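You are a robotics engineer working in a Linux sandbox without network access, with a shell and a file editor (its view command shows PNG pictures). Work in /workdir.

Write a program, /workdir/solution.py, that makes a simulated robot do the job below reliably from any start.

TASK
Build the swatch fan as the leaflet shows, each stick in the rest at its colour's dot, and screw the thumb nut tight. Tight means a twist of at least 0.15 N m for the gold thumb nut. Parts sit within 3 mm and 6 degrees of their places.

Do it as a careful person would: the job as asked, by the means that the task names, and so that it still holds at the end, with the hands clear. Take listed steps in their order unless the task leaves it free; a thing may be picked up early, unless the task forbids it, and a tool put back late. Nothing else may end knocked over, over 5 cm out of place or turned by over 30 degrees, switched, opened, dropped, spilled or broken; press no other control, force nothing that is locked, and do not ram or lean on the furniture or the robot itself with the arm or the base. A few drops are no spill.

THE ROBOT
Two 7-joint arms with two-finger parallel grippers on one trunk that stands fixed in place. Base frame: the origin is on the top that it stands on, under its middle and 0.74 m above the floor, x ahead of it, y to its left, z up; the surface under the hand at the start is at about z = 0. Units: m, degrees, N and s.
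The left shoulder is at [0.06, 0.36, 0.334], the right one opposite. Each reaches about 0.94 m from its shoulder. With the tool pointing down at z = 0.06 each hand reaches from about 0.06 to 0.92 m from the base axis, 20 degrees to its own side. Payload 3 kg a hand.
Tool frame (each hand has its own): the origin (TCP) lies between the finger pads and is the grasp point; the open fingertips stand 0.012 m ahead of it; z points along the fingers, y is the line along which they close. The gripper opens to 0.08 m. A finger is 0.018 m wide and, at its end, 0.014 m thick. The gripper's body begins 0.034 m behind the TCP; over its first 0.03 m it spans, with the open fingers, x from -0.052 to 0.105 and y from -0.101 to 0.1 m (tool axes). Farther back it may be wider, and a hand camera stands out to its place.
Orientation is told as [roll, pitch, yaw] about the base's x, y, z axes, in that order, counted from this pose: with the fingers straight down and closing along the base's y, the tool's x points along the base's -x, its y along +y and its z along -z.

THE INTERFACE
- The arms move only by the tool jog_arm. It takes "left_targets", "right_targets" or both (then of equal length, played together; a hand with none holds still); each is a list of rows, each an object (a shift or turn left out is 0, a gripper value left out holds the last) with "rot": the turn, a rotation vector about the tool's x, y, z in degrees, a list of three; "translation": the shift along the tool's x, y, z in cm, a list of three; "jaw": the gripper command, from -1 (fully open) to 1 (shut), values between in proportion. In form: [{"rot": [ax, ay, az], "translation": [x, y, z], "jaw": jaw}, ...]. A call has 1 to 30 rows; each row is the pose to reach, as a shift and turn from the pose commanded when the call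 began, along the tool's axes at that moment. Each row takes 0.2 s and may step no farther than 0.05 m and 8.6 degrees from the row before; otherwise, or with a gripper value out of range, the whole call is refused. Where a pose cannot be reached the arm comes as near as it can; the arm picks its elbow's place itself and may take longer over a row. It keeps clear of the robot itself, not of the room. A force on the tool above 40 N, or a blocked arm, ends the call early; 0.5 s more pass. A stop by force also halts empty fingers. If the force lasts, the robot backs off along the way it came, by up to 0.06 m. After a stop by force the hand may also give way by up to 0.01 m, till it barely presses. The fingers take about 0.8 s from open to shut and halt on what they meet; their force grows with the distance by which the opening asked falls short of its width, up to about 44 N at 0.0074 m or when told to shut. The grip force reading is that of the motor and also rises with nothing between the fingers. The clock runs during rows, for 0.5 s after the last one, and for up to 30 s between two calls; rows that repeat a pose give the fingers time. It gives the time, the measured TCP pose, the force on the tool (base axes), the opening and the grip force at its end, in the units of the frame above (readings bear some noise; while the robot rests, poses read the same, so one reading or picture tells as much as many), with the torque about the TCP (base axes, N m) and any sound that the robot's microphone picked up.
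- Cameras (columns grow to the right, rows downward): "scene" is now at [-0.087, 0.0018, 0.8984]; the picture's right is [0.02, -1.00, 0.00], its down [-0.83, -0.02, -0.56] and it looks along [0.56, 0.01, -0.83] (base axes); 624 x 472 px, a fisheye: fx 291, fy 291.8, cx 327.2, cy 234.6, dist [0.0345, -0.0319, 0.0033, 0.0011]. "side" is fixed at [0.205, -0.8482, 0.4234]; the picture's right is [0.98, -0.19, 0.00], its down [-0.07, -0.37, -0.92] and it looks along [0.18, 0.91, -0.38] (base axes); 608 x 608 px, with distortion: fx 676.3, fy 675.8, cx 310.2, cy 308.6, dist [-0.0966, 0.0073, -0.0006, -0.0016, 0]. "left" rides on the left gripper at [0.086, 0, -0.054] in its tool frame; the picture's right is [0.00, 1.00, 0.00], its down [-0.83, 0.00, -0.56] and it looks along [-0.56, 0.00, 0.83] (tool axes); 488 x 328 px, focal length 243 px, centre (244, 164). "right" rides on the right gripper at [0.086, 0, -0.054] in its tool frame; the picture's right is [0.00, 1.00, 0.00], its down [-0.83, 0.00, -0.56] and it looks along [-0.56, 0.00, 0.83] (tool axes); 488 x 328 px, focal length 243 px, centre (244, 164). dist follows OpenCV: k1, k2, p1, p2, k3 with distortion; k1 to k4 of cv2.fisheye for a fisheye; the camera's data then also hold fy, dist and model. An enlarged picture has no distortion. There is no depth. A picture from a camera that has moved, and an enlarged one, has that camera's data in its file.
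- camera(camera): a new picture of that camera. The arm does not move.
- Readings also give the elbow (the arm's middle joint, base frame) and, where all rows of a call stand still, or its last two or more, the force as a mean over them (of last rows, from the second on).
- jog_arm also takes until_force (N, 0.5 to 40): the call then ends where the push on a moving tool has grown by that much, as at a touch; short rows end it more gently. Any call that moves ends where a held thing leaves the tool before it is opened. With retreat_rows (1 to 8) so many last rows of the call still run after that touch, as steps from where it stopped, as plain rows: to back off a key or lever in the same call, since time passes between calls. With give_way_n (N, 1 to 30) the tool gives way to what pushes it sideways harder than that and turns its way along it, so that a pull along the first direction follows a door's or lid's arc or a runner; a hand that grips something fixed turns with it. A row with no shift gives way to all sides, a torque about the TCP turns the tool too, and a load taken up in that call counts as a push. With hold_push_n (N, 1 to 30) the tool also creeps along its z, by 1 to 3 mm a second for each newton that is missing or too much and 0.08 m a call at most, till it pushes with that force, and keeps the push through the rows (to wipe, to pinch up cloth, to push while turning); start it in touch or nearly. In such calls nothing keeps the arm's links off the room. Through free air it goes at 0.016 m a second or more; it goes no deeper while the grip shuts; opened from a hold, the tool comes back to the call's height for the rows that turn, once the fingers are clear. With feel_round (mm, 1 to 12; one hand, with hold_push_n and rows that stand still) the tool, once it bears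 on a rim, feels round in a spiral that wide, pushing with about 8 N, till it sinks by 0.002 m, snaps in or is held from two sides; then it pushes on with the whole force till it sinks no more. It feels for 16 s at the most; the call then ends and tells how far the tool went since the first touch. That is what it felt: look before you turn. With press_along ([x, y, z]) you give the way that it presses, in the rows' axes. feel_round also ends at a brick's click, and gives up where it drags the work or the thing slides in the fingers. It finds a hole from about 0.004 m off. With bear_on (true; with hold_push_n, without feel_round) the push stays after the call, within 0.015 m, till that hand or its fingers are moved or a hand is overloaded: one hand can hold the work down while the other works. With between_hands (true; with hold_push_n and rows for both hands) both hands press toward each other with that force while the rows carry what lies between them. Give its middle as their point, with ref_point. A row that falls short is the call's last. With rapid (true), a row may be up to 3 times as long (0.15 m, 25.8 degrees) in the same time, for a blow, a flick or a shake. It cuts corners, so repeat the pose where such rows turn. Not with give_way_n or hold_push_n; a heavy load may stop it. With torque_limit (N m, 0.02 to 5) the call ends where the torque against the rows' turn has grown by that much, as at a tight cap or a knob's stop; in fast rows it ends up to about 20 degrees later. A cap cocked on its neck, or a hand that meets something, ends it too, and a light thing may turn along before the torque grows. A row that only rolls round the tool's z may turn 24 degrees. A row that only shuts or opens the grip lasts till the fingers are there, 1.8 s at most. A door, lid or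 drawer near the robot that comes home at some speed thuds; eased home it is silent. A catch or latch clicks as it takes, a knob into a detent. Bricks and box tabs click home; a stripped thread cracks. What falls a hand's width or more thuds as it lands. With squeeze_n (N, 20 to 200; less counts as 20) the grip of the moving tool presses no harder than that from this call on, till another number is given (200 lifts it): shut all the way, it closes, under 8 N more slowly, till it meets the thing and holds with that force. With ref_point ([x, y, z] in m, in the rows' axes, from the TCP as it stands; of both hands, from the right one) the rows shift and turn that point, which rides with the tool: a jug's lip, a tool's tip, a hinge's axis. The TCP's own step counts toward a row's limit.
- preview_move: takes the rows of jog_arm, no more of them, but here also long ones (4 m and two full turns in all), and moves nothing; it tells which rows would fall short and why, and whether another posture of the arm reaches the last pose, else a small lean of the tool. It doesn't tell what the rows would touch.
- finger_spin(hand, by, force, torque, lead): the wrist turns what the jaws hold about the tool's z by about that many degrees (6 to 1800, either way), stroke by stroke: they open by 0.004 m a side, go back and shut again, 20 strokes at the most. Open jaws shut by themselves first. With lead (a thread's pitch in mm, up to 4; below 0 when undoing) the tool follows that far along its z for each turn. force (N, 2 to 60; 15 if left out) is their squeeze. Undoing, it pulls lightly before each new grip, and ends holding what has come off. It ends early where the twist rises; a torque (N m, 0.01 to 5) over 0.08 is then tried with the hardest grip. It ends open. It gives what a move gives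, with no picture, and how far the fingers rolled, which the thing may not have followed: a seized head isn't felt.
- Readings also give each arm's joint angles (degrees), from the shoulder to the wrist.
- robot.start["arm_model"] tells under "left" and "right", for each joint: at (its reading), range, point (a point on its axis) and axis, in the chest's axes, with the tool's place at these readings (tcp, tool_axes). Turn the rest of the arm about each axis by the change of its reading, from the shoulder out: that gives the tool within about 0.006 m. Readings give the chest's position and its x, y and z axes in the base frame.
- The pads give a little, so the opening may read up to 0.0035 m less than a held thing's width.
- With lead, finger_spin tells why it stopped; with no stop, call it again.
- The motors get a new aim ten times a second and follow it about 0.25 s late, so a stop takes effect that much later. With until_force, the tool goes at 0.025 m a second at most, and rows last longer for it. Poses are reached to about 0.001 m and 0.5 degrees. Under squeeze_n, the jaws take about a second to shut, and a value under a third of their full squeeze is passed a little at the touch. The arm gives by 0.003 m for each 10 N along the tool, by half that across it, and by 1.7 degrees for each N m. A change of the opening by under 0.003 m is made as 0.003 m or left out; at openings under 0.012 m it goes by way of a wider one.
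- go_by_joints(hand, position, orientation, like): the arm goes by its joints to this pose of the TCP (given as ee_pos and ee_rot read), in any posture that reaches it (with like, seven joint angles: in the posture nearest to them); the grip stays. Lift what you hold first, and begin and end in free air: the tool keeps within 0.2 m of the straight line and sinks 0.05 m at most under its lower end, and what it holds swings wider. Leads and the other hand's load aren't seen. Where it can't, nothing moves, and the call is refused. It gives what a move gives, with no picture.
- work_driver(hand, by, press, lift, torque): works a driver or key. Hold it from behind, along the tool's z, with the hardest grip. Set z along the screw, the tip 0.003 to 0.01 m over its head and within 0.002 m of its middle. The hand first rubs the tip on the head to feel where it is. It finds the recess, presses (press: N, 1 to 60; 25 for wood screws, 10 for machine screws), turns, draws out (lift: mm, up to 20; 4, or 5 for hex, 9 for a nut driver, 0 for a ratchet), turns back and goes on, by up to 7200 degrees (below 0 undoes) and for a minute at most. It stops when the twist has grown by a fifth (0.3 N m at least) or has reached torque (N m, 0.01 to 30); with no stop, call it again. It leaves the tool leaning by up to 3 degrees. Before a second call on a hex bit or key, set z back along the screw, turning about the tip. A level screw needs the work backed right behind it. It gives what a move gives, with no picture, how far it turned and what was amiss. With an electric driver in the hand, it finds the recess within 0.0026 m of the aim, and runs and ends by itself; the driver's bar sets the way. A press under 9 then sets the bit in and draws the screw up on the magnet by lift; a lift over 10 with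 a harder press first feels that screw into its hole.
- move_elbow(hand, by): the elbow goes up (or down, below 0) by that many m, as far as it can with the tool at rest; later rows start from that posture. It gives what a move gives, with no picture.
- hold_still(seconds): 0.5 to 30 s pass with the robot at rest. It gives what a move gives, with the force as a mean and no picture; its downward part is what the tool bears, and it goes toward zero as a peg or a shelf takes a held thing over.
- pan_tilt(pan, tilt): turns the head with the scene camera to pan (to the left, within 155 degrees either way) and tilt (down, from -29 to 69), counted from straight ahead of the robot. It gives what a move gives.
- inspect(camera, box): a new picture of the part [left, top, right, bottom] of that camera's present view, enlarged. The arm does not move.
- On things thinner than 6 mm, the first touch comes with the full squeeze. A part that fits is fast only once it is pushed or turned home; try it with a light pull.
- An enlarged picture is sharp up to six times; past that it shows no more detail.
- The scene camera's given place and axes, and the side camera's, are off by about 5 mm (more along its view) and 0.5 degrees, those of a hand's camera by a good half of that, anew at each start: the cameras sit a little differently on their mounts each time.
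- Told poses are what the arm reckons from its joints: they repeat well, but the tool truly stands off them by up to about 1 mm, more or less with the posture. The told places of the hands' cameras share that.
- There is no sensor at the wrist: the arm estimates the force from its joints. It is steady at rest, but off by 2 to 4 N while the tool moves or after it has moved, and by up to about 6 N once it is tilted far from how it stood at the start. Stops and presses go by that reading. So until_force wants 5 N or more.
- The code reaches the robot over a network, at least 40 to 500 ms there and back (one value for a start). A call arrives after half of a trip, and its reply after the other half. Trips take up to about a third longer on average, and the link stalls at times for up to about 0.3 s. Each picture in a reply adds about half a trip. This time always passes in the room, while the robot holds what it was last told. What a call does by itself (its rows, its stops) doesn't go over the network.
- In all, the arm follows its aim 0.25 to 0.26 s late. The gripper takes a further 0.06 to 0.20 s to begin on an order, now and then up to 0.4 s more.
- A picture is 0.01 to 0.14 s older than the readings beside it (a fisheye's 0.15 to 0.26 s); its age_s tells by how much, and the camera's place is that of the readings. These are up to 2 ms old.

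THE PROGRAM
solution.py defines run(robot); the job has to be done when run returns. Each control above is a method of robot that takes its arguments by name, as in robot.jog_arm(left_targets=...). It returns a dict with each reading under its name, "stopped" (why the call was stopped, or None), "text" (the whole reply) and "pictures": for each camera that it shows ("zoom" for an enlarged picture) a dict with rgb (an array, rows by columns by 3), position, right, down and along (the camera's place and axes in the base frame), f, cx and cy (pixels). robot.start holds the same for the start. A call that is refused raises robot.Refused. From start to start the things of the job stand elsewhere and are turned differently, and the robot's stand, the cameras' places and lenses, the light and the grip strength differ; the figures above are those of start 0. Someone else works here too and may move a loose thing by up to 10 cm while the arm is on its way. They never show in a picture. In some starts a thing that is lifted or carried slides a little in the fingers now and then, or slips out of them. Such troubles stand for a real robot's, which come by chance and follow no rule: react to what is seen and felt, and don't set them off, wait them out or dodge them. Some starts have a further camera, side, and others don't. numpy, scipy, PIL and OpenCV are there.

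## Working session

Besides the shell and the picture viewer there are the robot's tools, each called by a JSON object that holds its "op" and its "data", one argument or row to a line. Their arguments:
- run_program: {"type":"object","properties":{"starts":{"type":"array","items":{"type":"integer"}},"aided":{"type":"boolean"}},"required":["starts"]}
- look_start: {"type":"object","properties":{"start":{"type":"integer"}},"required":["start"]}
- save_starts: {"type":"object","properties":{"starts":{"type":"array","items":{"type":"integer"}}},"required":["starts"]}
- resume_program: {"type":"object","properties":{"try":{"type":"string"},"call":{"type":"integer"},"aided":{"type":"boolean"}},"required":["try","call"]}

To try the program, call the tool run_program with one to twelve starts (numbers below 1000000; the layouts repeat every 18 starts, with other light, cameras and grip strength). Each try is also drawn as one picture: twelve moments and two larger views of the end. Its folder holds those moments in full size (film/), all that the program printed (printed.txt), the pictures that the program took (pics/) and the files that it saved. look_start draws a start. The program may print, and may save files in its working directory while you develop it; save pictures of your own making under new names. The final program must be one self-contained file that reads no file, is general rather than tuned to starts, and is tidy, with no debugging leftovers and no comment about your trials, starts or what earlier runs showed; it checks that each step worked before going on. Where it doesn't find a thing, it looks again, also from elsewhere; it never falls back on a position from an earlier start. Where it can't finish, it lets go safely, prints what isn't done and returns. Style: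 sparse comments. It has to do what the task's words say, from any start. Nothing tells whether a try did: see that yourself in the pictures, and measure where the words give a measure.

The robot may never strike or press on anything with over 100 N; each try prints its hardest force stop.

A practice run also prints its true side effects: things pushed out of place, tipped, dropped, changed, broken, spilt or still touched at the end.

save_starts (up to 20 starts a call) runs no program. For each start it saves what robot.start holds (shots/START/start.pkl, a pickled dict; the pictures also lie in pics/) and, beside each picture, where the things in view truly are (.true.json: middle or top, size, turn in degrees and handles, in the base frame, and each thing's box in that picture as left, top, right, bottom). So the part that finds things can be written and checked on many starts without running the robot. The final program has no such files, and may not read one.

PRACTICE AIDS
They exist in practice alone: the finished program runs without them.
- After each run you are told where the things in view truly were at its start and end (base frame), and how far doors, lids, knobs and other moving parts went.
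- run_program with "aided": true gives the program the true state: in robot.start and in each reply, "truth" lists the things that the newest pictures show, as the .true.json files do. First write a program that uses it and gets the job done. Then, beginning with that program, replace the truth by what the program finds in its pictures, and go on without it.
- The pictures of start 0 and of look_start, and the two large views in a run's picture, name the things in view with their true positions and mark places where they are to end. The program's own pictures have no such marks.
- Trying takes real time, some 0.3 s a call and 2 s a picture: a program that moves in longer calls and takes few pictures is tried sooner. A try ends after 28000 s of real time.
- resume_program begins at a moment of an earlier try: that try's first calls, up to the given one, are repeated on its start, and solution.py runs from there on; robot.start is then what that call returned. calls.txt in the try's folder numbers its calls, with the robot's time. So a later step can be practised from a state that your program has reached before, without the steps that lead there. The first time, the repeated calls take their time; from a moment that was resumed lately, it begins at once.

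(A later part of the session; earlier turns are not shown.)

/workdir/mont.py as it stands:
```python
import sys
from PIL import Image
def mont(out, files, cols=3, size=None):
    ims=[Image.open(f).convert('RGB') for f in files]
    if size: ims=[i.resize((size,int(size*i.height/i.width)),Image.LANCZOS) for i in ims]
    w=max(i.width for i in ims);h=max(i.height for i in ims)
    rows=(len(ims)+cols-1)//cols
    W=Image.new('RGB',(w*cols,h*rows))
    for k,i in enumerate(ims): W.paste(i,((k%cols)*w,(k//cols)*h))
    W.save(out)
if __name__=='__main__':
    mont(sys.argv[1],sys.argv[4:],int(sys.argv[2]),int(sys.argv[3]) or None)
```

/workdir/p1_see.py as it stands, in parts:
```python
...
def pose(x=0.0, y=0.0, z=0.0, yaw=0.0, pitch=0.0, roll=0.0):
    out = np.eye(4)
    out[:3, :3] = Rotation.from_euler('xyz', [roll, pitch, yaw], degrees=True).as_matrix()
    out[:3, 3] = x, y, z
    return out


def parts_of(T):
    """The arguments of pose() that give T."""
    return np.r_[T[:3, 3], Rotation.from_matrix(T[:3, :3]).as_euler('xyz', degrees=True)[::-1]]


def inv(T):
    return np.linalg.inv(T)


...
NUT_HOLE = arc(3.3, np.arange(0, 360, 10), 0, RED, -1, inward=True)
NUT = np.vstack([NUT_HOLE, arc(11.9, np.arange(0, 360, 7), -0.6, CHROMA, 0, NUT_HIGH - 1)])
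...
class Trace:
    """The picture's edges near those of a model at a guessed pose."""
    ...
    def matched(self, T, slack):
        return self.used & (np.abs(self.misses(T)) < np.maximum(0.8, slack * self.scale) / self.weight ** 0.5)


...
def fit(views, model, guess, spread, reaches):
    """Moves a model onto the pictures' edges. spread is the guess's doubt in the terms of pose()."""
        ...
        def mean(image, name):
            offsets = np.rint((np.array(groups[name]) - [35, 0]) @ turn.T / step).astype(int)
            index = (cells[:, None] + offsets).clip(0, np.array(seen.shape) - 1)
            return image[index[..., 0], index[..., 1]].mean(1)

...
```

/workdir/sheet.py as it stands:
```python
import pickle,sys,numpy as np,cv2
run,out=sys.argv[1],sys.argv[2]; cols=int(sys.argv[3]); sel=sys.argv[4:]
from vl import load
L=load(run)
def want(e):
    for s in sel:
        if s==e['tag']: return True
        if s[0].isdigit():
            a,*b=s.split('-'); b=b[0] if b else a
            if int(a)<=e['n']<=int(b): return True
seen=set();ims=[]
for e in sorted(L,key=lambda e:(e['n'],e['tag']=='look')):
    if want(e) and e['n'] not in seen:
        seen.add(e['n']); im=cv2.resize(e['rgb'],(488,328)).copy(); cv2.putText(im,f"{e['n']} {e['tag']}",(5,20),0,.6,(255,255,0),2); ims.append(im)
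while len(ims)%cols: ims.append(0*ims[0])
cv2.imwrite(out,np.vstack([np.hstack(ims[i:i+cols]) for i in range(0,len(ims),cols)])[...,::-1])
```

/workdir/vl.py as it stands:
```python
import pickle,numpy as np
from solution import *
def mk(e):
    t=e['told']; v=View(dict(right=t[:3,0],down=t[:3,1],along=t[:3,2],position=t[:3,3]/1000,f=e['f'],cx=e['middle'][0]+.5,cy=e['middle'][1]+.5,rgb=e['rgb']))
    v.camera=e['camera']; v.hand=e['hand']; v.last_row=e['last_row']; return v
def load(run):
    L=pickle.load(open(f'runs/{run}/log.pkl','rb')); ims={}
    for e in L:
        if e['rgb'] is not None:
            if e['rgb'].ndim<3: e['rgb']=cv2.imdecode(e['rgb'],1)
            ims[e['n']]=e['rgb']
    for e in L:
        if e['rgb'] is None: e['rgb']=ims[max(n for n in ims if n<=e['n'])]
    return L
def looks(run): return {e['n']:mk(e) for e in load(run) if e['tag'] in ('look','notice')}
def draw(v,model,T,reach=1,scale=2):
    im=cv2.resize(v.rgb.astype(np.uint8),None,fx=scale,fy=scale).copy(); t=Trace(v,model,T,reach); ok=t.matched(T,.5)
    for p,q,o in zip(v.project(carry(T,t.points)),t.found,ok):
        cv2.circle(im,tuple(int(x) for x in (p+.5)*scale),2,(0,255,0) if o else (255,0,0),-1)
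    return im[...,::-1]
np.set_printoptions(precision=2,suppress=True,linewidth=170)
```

```bash
cd /workdir && grep -n -A32 "CHOOSE green" runs/021_start15/printed.txt | cut -c1-180; grep -h "in_seat" runs/021_start{15,5}/printed.txt; python3 sheet.py 021_start15 a.png 3 164-176
```

```text
64:CHOOSE green right 22 {'l30': 7.7, 'r22': 1.1, 'r30': 1.4}
65-   stick 144 [192.75 336.7   23.54   5.63   2.89]
66-   stick 146 [192.51 337.06  21.87   5.73   1.68]
67-   stick 148 [192.53 337.07  21.09   5.59   0.78]
68-   pinch 150 10.0 40.7
69-   held 151 [71.04  0.76  7.92  0.37 21.19] eye [-25.11 332.15  61.04]
70-   held 156 [71.01  0.76  7.93  0.4  20.94] eye [  0.32  -0.14 107.03]
71-   stand 156 [218.66   4.66   0.09  -2.32]
72-   held 158 [71.02  0.65  7.97  0.31 21.01] eye [ 0.92 16.7  69.33]
73-   stand 158 [218.6    4.77   0.13  -2.32]
74-   tip 159 [-0.1  0.5  0. ] 0.8
75-   held 162 [71.08  0.61  7.89  0.26 21.08] eye [ 0.3   0.37 63.62]
76-   held 164 [71.05  0.61  7.9   0.24 20.9 ] eye [ 0.29  0.42 55.04]
77-   held 166 [71.03  0.6   7.78  0.17 20.3 ] eye [ 0.58  0.08 37.04]
78-   in_seat 166 True [ 0.57  0.1   1.04  0.56  0.3  -0.15]
79-   in_seat 170 False [ 0.34  0.55  3.67  0.22  0.61 -0.93]
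80-   in_seat 172 False [ 0.24  0.43  5.09  0.05  0.37 -0.71]
81-   in_seat 174 False [ 0.41  0.11  3.21  0.3   1.21 -1.01]
82-   in_seat 176 True [ 0.59  0.67  1.61  0.53 -0.04 -1.59]
83-CHOOSE yellow right 0 {'l12': 16.8, 'l22': 4.5, 'l30': 1.6, 'r0': 0.0, 'r12': 0.9, 'r22': 1.7, 'r30': 2.2}
84-   stick 180 [204.95 211.86  23.44   5.53   2.41]
85-   stick 182 [205.1  211.9   21.73   5.61   1.23]
86-   stick 184 [205.03 211.65  20.53   5.59   0.34]
87-   pinch 186 10.0 41.0
88-   held 187 [70.23  0.66  5.51  0.34 -0.42] eye [-13.74 206.46  60.75]
89-   held 191 [70.19  0.61  6.75  0.26 -0.09] eye [  0.26  -0.25 107.95]
90-   stand 191 [218.3    4.93   0.13  -2.13]
91-   held 193 [70.32  0.66  6.64  0.36 -0.19] eye [ 7.51 14.49 69.69]
92-   stand 193 [218.46   5.07   0.01  -2.24]
93-   tip 194 [-0.   0.4  0. ] 0.68
94-   held 197 [70.28  0.63  6.69  0.29 -0.22] eye [ 0.05  0.38 63.88]
95-   held 199 [70.29  0.62  6.67  0.27 -0.14] eye [ 0.23  0.54 55.01]
96-  # 200 jog_arm right 254.2 [0.2811, -0.0258, 0.0481] [0.1, -0.3, -26.8]  F [0.4, 1.4, 0.3] 0.0097 41.3 stopped in row 11 (right hand): the force on the tool changed by as much 
   in_seat 49 True [-0.    0.15  0.56 -0.    0.39  0.19]
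   in_seat 53 True [-0.49  0.31  2.05 -0.52  0.58 -0.04]
   in_seat 96 True [-0.32  0.23  0.78 -0.32  0.13  0.56]
   in_seat 100 True [-0.6  -0.3   1.42 -0.63  0.08 -0.63]
   in_seat 129 True [-0.33  0.16  0.17 -0.33  0.03 -0.01]
   in_seat 133 True [-0.66  0.43  2.01 -0.7   0.18 -0.46]
   in_seat 166 True [ 0.57  0.1   1.04  0.56  0.3  -0.15]
   in_seat 170 False [ 0.34  0.55  3.67  0.22  0.61 -0.93]
   in_seat 172 False [ 0.24  0.43  5.09  0.05  0.37 -0.71]
   in_seat 174 False [ 0.41  0.11  3.21  0.3   1.21 -1.01]
   in_seat 176 True [ 0.59  0.67  1.61  0.53 -0.04 -1.59]
   in_seat 201 False [0.06 0.43 2.2  0.06 0.85 2.59]
   in_seat 233 True [ 0.27  0.48  1.89  0.24  0.38 -0.08]
   in_seat 237 True [ 0.31  0.76  2.09  0.26  0.37 -0.75]
   in_seat 268 True [0.4  0.19 0.22 0.4  0.35 0.41]
   in_seat 272 True [ 0.4   0.64  0.7   0.39  0.49 -0.68]
   in_seat 299 True [0.6  0.3  2.8  0.57 0.47 0.3 ]
   in_seat 303 True [-0.    0.46  1.2  -0.04  0.83 -1.39]
   in_seat 51 True [ 0.21 -0.29  0.52  0.21 -0.46  0.37]
   in_seat 55 True [-0.06 -0.03  0.88 -0.07 -0.3  -0.14]
   in_seat 83 True [0.52 0.01 0.77 0.52 0.27 0.76]
   in_seat 87 True [ 0.36  0.27  1.32  0.34  0.17 -0.55]
   in_seat 115 True [-0.04  0.43  0.81 -0.05  0.14  0.32]
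   in_seat 119 True [ 0.14  0.38  0.99  0.13 -0.01 -0.38]
   in_seat 161 True [ 0.39 -0.36  0.35  0.39 -0.07  0.61]
   in_seat 165 True [ 0.08 -0.36  1.02  0.07  0.03 -0.26]
   in_seat 199 True [-0.04  0.28  0.75 -0.05  0.66  0.11]
   in_seat 203 True [ 0.13  0.56  0.32  0.13  0.57 -0.73]
   in_seat 235 True [0.09 0.36 0.16 0.09 0.62 0.43]
   in_seat 239 True [ 0.07  0.55 -0.38  0.07  0.7  -0.61]
   in_seat 315 False [0.42 0.45 3.08 0.41 1.11 1.64]
   in_seat 363 True [-0.26  0.34  1.05 -0.26  0.85  0.37]
   in_seat 367 True [-0.36  0.53 -0.13 -0.36  0.97 -0.94]
```

View /workdir/a.png

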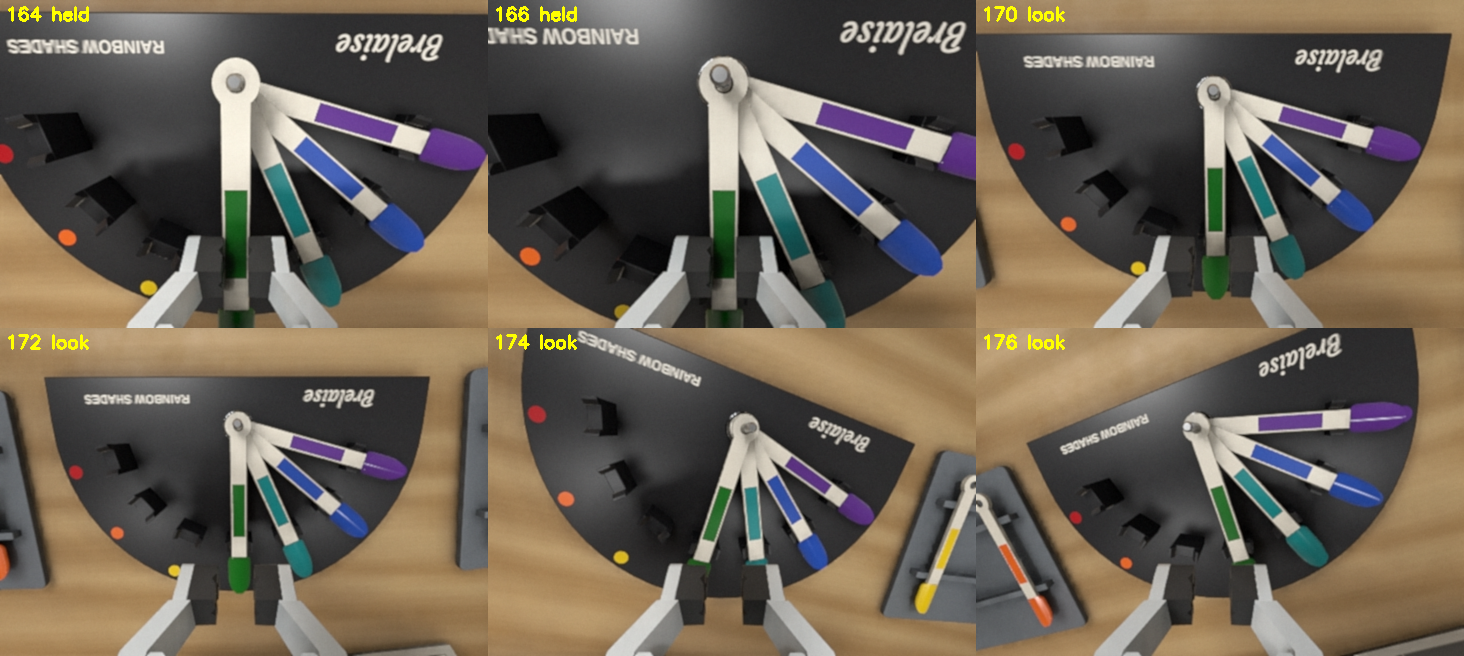

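```bash
cd /workdir && grep -n -A45 "CHOOSE nut" runs/021_start7/printed.txt | cut -c1-200 | head -60; grep -n -A22 "CHOOSE nut" runs/021_start5/printed.txt | cut -c1-200 | head -40
```

```text
336:CHOOSE nut left 0 {'l0': 0.0, 'l45': 3.0, 'l90': 3.3, 'l135': 1.5, 'l180': 0.0, 'l225': 1.5, 'l270': 1.5, 'l315': 1.5, 'r0': 19.7, 'r135': 17.0, 'r270': 17.0}
337-   nut 651 [ 369.62 -217.07   21.91] in hand [  1.53  -0.26 -93.17]
338-   nut 653 [ 369.52 -217.07   22.07] in hand [ -0.04  -0.49 -25.81]
339-   nut 655 [ 368.98 -216.94   22.22] in hand [-0.54 -0.8  -0.86]
340-   pinch 657 24.1 24.2
341-   held nut 658 [-0.74 -0.27 -0.74] [  43.48 -329.32   62.42]
342-   stand 662 [ 323.81  113.57    0.24 -165.99]
343-   held nut 664 [-0.86 -0.27 -0.67] [11.95 -6.87 82.87]
344-   tip 665 [-0.3  0.2  0. ] 0.48
345-  # 668 jog_arm left 1091.5 [0.3247, 0.1138, 0.0658] [0.0, -0.1, -30.1]  F [1.0, -0.8, 0.3] 0.0241 23.6 stopped in row 15 (left hand): the force on the tool changed by as much as was asked; the co
346-nut: the nut is not seen in the fingers
347-  # 676 jog_arm left 1109.3 [0.3692, -0.2166, 0.0238] [-0.1, -0.1, -0.6]  F [2.7, -2.1, 0.7] 0.0238 23.8 stopped in row 17 (left hand): the force on the tool changed by as much as was asked; the c
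348:CHOOSE nut left 180 {'l0': 0.1, 'l45': 2.4, 'l90': 4.4, 'l135': 1.6, 'l180': 0.1, 'l225': 1.6, 'l270': 1.6, 'l315': 1.6, 'r0': 2.2, 'r45': 3.7, 'r90': 3.7, 'r135': 3.7, 'r180': 2.2, 'r225': 6.4, '
349-nut: the nut is not where it was
350-   notice 688 {'teal': [325, 115, -141], 'orange': [326, 113, 144], 'blue': [326, 116, -116], 'stand': [324, 114, -166], 'yellow': [326, 114, 169], 'red': [326, 113, 120], 'green': [326, 114, -166
351-   notice 689 {'teal': [325, 115, -141], 'orange': [326, 113, 144], 'blue': [326, 116, -116], 'stand': [324, 114, -166], 'yellow': [326, 114, 169], 'red': [326, 113, 120], 'green': [326, 114, -166
352-   notice 690 {'teal': [325, 115, -141], 'orange': [326, 113, 144], 'blue': [326, 116, -116], 'stand': [324, 114, -166], 'yellow': [326, 114, 169], 'red': [326, 113, 120], 'green': [326, 114, -166
353-   notice 691 {'teal': [325, 115, -141], 'orange': [326, 113, 144], 'blue': [326, 116, -116], 'stand': [324, 114, -166], 'yellow': [326, 114, 169], 'red': [326, 113, 120], 'green': [326, 114, -166
354:CHOOSE nut left 0 {'l0': 0.1, 'l45': 2.4, 'l90': 4.6, 'l135': 1.6, 'l180': 0.1, 'l225': 1.6, 'l270': 1.6, 'l315': 1.6, 'r0': 1.6, 'r45': 3.1, 'r90': 3.1, 'r135': 3.1, 'r180': 1.6, 'r225': 6.9, 'r2
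355-   nut 700 [ 369.4  -216.7    21.91] in hand [  1.    -1.05 -92.82]
356-   nut 702 [ 369.62 -216.85   21.53] in hand [  0.47  -0.57 -26.31]
357-   nut 704 [ 368.95 -216.99   22.39] in hand [-1.24 -0.47 -0.24]
358-   pinch 706 23.8 23.4
359-   held nut 707 [-1.43 -0.28 -0.05] [  44.95 -330.07   61.58]
360-   stand 711 [ 324.44  114.09    0.02 -165.47]
361-   held nut 713 [-1.84 -0.25 -1.19] [13.54 -0.97 81.21]
362-   tip 714 [-0.4 -0.1  0. ] 0.56
363-  # 719 jog_arm left 1191.6 [0.326, 0.1138, 0.0708] [-0.1, -0.1, 0.1]  F [2.0, 0.3, -0.4] 0.0238 23.9 stopped in row 9 (left hand): the force on the tool changed by as much as was asked; the comma
364-   held nut 722 [-1.65 -0.25 -1.49] [ 0.63 -0.17 64.58]
365-   twist 723 -0.1
366-   strokes left 2.0 (np.float64(3.1642845991780177), 200)
367-   strokes right 2.0 (np.float64(214.89885264085476), 200)
368-CHOOSE strokes left {'left': 2.0, 'right': 2.5}
369-   twist 725 -0.01
370-   stand 727 [ 324.69  114.1     0.01 -165.45]
371-   nut on post 731 [ 0.5  -0.3  63.98]
372-   twist 736 0.04
373-   nut on post 738 [-0.87 -1.16 63.97]
374-   twist 742 -0.02
375-   nut on post 744 [-0.94 -1.1  63.2 ]
376-   twist 748 -0.01
377-   nut on post 750 [-0.76 -0.66 62.88]
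378-   twist 754 -0.03
379-   nut on post 756 [-0.83 -0.85 62.41]
380-   twist 760 -0.04
381-   nut on post 762 [-0.77 -0.88 61.7 ]
382-   twist 766 -0.01
383-   nut on post 768 [-0.96 -1.14 61.01]
384-   twist 772 0.0
385-   nut on post 774 [-1.01 -0.94 60.71]
386-   twist 778 -0.01
387-   nut on post 780 [-1.03 -1.04 60.14]
388-   twist 784 -0.02
389-   nut on post 786 [-0.99 -1.08 59.46]
390-   twist 790 -0.01
391-   nut on post 792 [-1.1  -1.1  59.23]
392-  # 795 jog_arm left 1382.8 [0.3253, 0.1137, 0.0602] [-0.1, 0.2, -171.3]  F [1.3, -0.8, -2.5] 0.0238 24.0 stopped in row 23 (left hand): the torque grew by the amount asked; the commanded pose is 
393-   twist 796 -0.01
394-   nut on post 798 [-1.04 -0.67 58.59]
395-   twist 802 0.13
187:CHOOSE nut left 180 {'l0': 4.3, 'l45': 7.3, 'l90': 7.5, 'l135': 5.8, 'l180': 4.3, 'l225': 5.8, 'l270': 5.8, 'l315': 5.8, 'r0': 12.5, 'r45': 14.0, 'r90': 14.0, 'r135': 14.0, 'r180': 12.5, 'r225': 1
188-nut: the nut is not where it was
189-   notice 378 {'teal': [269, 118, 21], 'orange': [269, 118, -53], 'blue': [270, 119, 47], 'stand': [270, 119, -3], 'red': [269, 119, -78], 'yellow': [269, 119, -28], 'green': [269, 118, -3], 'purp
190-   notice 379 {'teal': [269, 118, 21], 'orange': [269, 118, -53], 'blue': [270, 119, 47], 'stand': [270, 119, -3], 'red': [269, 119, -78], 'yellow': [269, 119, -28], 'green': [269, 118, -3], 'purp
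191-   notice 380 {'teal': [269, 118, 21], 'orange': [269, 118, -53], 'blue': [270, 119, 47], 'stand': [270, 119, -3], 'red': [269, 119, -78], 'yellow': [269, 119, -28], 'green': [269, 118, -3], 'purp
192-   notice 381 {'teal': [269, 118, 21], 'orange': [269, 118, -53], 'blue': [270, 119, 47], 'stand': [270, 119, -3], 'red': [269, 119, -78], 'yellow': [269, 119, -28], 'green': [269, 118, -3], 'purp
193:CHOOSE nut left 0 {'l0': 4.3, 'l45': 7.3, 'l90': 7.5, 'l135': 5.8, 'l180': 4.3, 'l225': 5.8, 'l270': 5.8, 'l315': 5.8, 'r0': 12.5, 'r45': 14.0, 'r90': 14.0, 'r135': 14.0, 'r180': 12.5, 'r225': 14.
194-   nut 390 [ 296.52 -216.37   21.42] in hand [  1.77   0.55 -94.18]
195-   nut 392 [ 297.26 -216.4    20.14] in hand [  1.08  -0.15 -27.16]
196-   nut 394 [ 295.71 -216.2    21.53] in hand [-1.23 -0.27  0.36]
197-   pinch 396 24.400000000000002 24.0
198-   held nut 397 [-1.52 -0.96  0.53] [  25.9  -335.69   61.99]
199-   stand 401 [269.28 118.82   0.13  -2.96]
200-   held nut 403 [-1.69 -0.96  0.64] [  6.9  -11.95  83.23]
201-   tip 404 [-0.4  0.7  0. ] 0.66
202-  # 407 jog_arm left 561.5 [0.2694, 0.1183, 0.064] [0.0, -0.1, -59.9]  F [-0.8, 1.3, 0.0] 0.0244 23.7 stopped in row 17 (left hand): the force on the tool changed by as much as was asked; the comm
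203-   held nut 408 [-1.24 -0.96  0.48] [ 0.06 -0.23 64.71]
204-   twist 409 -0.01
205-   strokes left 6.1 (np.float64(8.2073864857785), 200)
206-   strokes right 2.0 (np.float64(220.50146317069692), 200)
207-CHOOSE strokes right {'left': 6.1, 'right': 2.5}
208-   twist 411 0.08
209-   stand 420 [269.68 119.13   0.68  -3.42]
210-   nut on post 424 [-0.35 -0.2  64.66]
211-   twist 429 0.02
212-   nut on post 431 [ 0.25  0.48 64.35]
213-   twist 435 0.06
214-   nut on post 437 [ 0.31  0.44 64.02]
215-   twist 441 -0.04
```

```bash
cd /workdir && python3 - <<'E'
from vl import *
ims=[]
for run,ns in (('021_start7',(650,651,664,669,680)),('021_start5',(371,372,373,389,408))):
    L=looks(run); print(run,[n for n in L if n>ns[0]-6][:14])
    for n in ns:
        if n in L:
            im=cv2.resize(L[n].rgb.astype(np.uint8),(488,328)); cv2.putText(im,f'{run[4:]} {n}',(5,20),0,.6,(255,255,0),2); ims.append(im)
while len(ims)%3: ims.append(0*ims[0])
cv2.imwrite('a.png',np.vstack([np.hstack(ims[i:i+3]) for i in range(0,len(ims),3)])[...,::-1])
E
```

```text
021_start7 [648, 650, 651, 653, 655, 658, 662, 664, 665, 669, 682, 688, 689, 690]
021_start5 [367, 372, 378, 379, 380, 381, 387, 389, 390, 392, 394, 397, 401, 403]
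```

View /workdir/a.png

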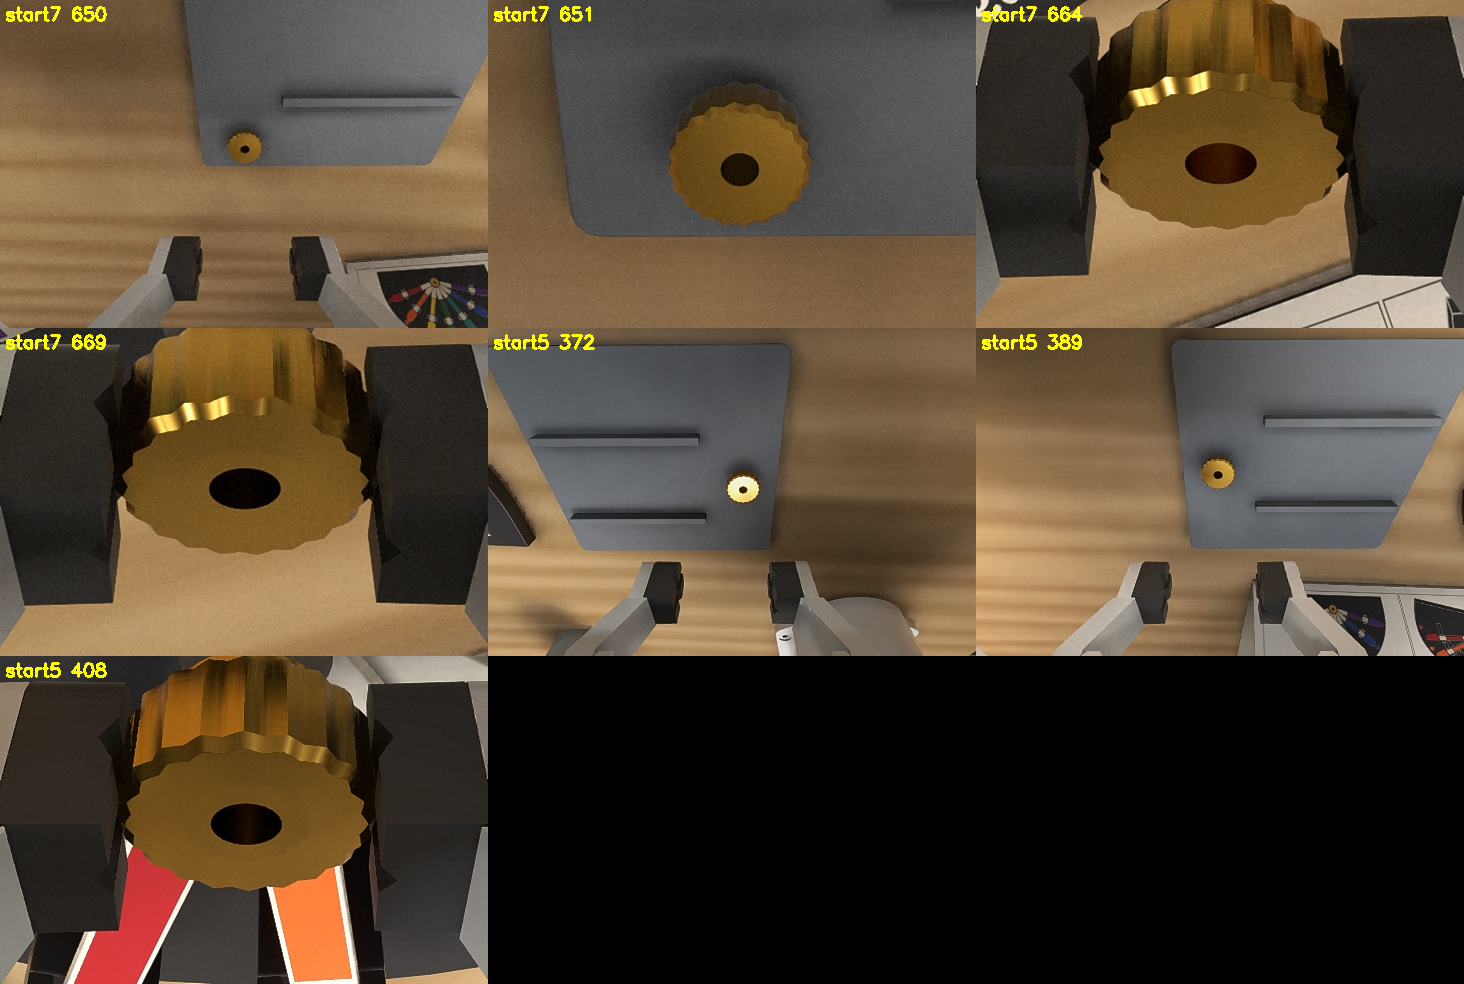

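```bash
cd /workdir && python3 - <<'E'
from vl import *
L=looks('021_start7'); ims=[]
for n in (664,669,722):
    v=L[n]; held=pose(-0.86,-0.27,-0.67); guess=pose(*(v.hand@held)[:3,3],parts_of(v.hand)[3])
    for spread in ((3,.5,1,0,0,0),(3,.5,1,0,8,0)):
        T=fit([v],NUT,guess,spread,(4,2))[0]; T2,hole=fit([v],NUT_HOLE,T,spread,(1,.6)); rim=Trace(v,NUT[len(NUT_HOLE):],T2,1.5)
        print(n,parts_of(inv(v.hand)@T),parts_of(inv(v.hand)@T2),hole.matched(T2,.3).mean(),rim.matched(T2,.9).mean())
        ims.append(cv2.resize(draw(v,NUT,T2),(732,492)))
cv2.imwrite('a.png',np.vstack([np.hstack(ims[i:i+2]) for i in range(0,len(ims),2)]))
v=looks('021_start5')[372]; print(v.rgb[155:168,248:262].astype(int)[::3,::3])
E
```

```text
664 [-0.21 -0.29 -1.06 -0.    0.09 -0.05] [-0.82 -0.27 -0.7  -0.    0.09 -0.05] 1.0 0.36538461538461536
664 [ 0.03 -0.31 -1.21  0.   -0.69 -0.05] [-0.58 -0.27 -0.84  0.   -0.17 -0.05] 1.0 0.38461538461538464
669 [-0.15 -0.28 -1.39  0.    0.07  0.  ] [-0.76 -0.26 -1.01  0.    0.07  0.  ] 1.0 0.3269230769230769
669 [ 0.48 -0.29 -1.79 -0.   -0.34  0.  ] [-0.62 -0.26 -1.1  -0.   -0.03  0.  ] 1.0 0.3269230769230769
722 [-0.59 -0.25 -2.13 -0.   -0.09  0.07] [-1.64 -0.25 -1.5  -0.   -0.09  0.07] 1.0 0.5961538461538461
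722 [ 0.5  -0.25 -2.85 -0.   -1.41  0.07] [-1.26 -0.24 -1.74 -0.   -0.41  0.07] 1.0 0.5961538461538461
[[[241 243 207]
  [240 243 209]
  [239 242 210]
  [239 242 210]
  [240 243 204]]

 [[242 244 208]
  [247 247 218]
  [162 142 102]
  [255 241 201]
  [243 244 193]]

 [[240 243 196]
  [ 71  59  29]
  [ 64  33   2]
  [ 59  28   0]
  [253 242 170]]

 [[242 243 179]
  [248 240 183]
  [ 48  21   0]
  [ 95  70   6]
  [242 233 145]]

 [[243 238 156]
  [243 238 154]
  [243 232 141]
  [239 223 127]
  [242 224 129]]]
```

View /workdir/a.png

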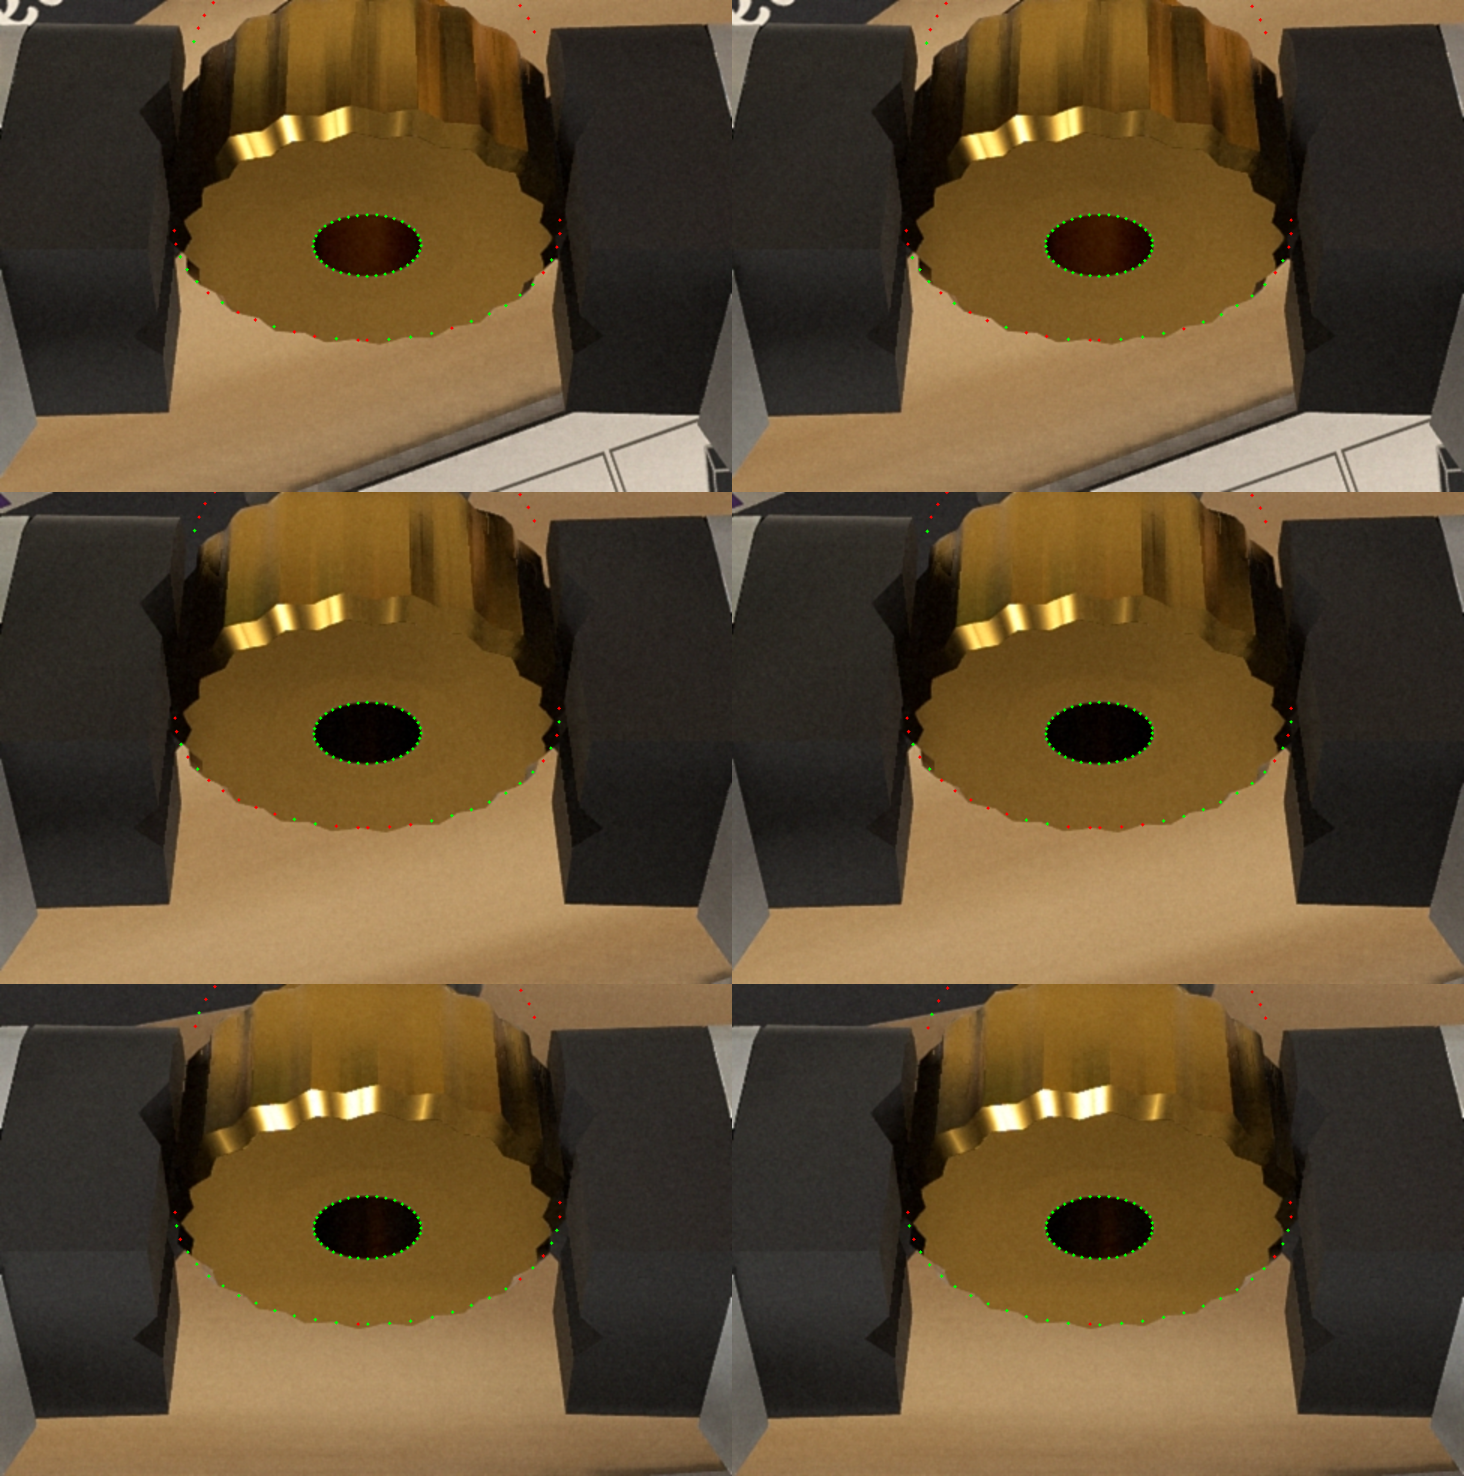

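```bash
cd /workdir && python3 - <<'E'
import json,glob,numpy as np
for s in range(18):
    seen={}
    for f in glob.glob(f'shots/{s}/pics/*.true.json'):
        d=json.load(open(f)); d=d if isinstance(d,list) else d.get('things',d)
        for t in d: seen.setdefault(t['name'],t)
    l=seen.get('swatch fan leaflet'); st=seen['swatch stand']
    if s==0: print(l)
    print(s,{k:l[k] for k in l if k not in('name','box')},'stand',st['middle'],[k for k in seen if 'stick' not in k and k not in('swatch stand','swatch fan leaflet','parts board','gold thumb nut')])
E
python3 mont.py a.png 3 500 shots/{0,14,7}/pics/000_side.png 2>&1 | tail -1
```

```text
{'name': 'swatch fan leaflet', 'centre': [0.537, -0.158, 0.133], 'size': [0.42, 0.193, 0.265], 'yaw': -83.0, 'tilt': 0, 'foot_top_z': [0.0, 0.265], 'box': [333, 156, 624, 518]}Traceback (most recent call last):
  File "<stdin>", line 9, in <module>
KeyError: 'middle'
```

```bash
cd /workdir && python3 - <<'E'
import json,glob,numpy as np
for s in range(18):
    seen={}
    for f in glob.glob(f'shots/{s}/pics/*.true.json'):
        d=json.load(open(f)); d=d if isinstance(d,list) else d.get('things',d)
        for t in d: seen.setdefault(t['name'],t)
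    l=seen.get('swatch fan leaflet'); st=seen['swatch stand']
    a=np.radians(l['yaw']); u=np.array([np.cos(a),np.sin(a)]); n=np.array([u[1],-u[0]]); c=np.array(l['centre'][:2])
    print(s,l['centre'],l['size'],l['yaw'],'front corners',((c+n*l['size'][1]/2+u*.21)*1000).round(),((c+n*l['size'][1]/2-u*.21)*1000).round(),'stand',st['centre'][:2],st['yaw'],'nut',seen['gold thumb nut']['centre'][:2],[k for k in seen if 'stick' not in k and k not in('swatch stand','swatch fan leaflet','parts board','gold thumb nut')])
E
cat mont.py | head -5; ls shots/0/pics
```

```text
0 [0.537, -0.158, 0.133] [0.42, 0.193, 0.265] -83.0 front corners [ 467. -378.] [416.  39.] stand [0.297, -0.04] -92.0 nut [0.291, -0.368] []
1 [0.565, 0.079, 0.133] [0.42, 0.193, 0.265] -89.0 front corners [ 472. -133.] [465. 287.] stand [0.246, 0.078] 4.0 nut [0.291, -0.273] []
2 [0.53, 0.014, 0.133] [0.42, 0.193, 0.265] -86.0 front corners [ 448. -202.] [419. 217.] stand [0.237, -0.049] 158.0 nut [0.305, -0.373] []
3 [0.562, -0.161, 0.133] [0.42, 0.193, 0.265] -86.0 front corners [ 480. -377.] [451.  42.] stand [0.316, -0.042] -84.0 nut [0.275, -0.381] []
4 [0.573, -0.032, 0.133] [0.42, 0.193, 0.265] -89.0 front corners [ 480. -244.] [473. 176.] stand [0.334, -0.05] -84.0 nut [0.3, -0.379] []
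5 [0.546, 0.028, 0.133] [0.42, 0.193, 0.265] -93.0 front corners [ 439. -177.] [461. 243.] stand [0.322, 0.115] -93.0 nut [0.296, -0.216] ['purple towel']
6 [0.527, 0.003, 0.133] [0.42, 0.193, 0.265] -91.0 front corners [ 427. -205.] [434. 215.] stand [0.186, -0.002] -94.0 nut [0.265, -0.326] []
7 [0.598, 0.115, 0.133] [0.42, 0.193, 0.265] -83.0 front corners [ 528. -105.] [477. 312.] stand [0.274, 0.102] 104.0 nut [0.305, -0.223] []
8 [0.58, 0.119, 0.133] [0.42, 0.193, 0.265] -77.0 front corners [ 533. -107.] [439. 302.] stand [0.319, 0.065] -85.0 nut [0.261, -0.295] []
9 [0.565, 0.033, 0.133] [0.42, 0.193, 0.265] -83.0 front corners [ 495. -187.] [444. 230.] stand [0.228, 0.038] -14.0 nut [0.268, -0.331] []
10 [0.518, 0.033, 0.133] [0.42, 0.193, 0.265] -96.0 front corners [ 400. -166.] [444. 252.] stand [0.229, 0.016] 9.0 nut [0.23, -0.321] []
11 [0.573, -0.06, 0.133] [0.42, 0.193, 0.265] -75.0 front corners [ 534. -288.] [425. 118.] stand [0.294, -0.046] -86.0 nut [0.267, -0.37] []
12 [0.569, 0.123, 0.133] [0.42, 0.193, 0.265] -83.0 front corners [499. -97.] [448. 320.] stand [0.295, 0.003] -81.0 nut [0.269, -0.322] []
13 [0.594, -0.104, 0.133] [0.42, 0.193, 0.265] -98.0 front corners [ 469. -299.] [528. 117.] stand [0.326, -0.03] -90.0 nut [0.325, -0.372] []
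14 [0.54, -0.098, 0.133] [0.42, 0.193, 0.265] -80.0 front corners [ 481. -322.] [408.  92.] stand [0.274, -0.047] -98.0 nut [0.244, -0.376] []
15 [0.548, 0.003, 0.133] [0.42, 0.193, 0.265] -85.0 front corners [ 470. -215.] [434. 204.] stand [0.271, 0.003] -92.0 nut [0.261, -0.327] []
16 [0.55, -0.121, 0.133] [0.42, 0.193, 0.265] -89.0 front corners [ 457. -333.] [450.  87.] stand [0.247, -0.062] 165.0 nut [0.292, -0.375] []
17 [0.58, 0.063, 0.133] [0.42, 0.193, 0.265] -81.0 front corners [ 518. -160.] [452. 255.] stand [0.228, 0.006] -155.0 nut [0.279, -0.319] []
import sys
from PIL import Image
def mont(out, files, cols=3, size=None):
    ims=[Image.open(f).convert('RGB') for f in files]
    if size: ims=[i.resize((size,int(size*i.height/i.width)),Image.LANCZOS) for i in ims]
000_left.json
000_left.png
000_left.true.json
000_right.json
000_right.png
000_right.true.json
000_scene.json
000_scene.png
000_scene.true.json
000_side.json
000_side.png
000_side.true.json
```

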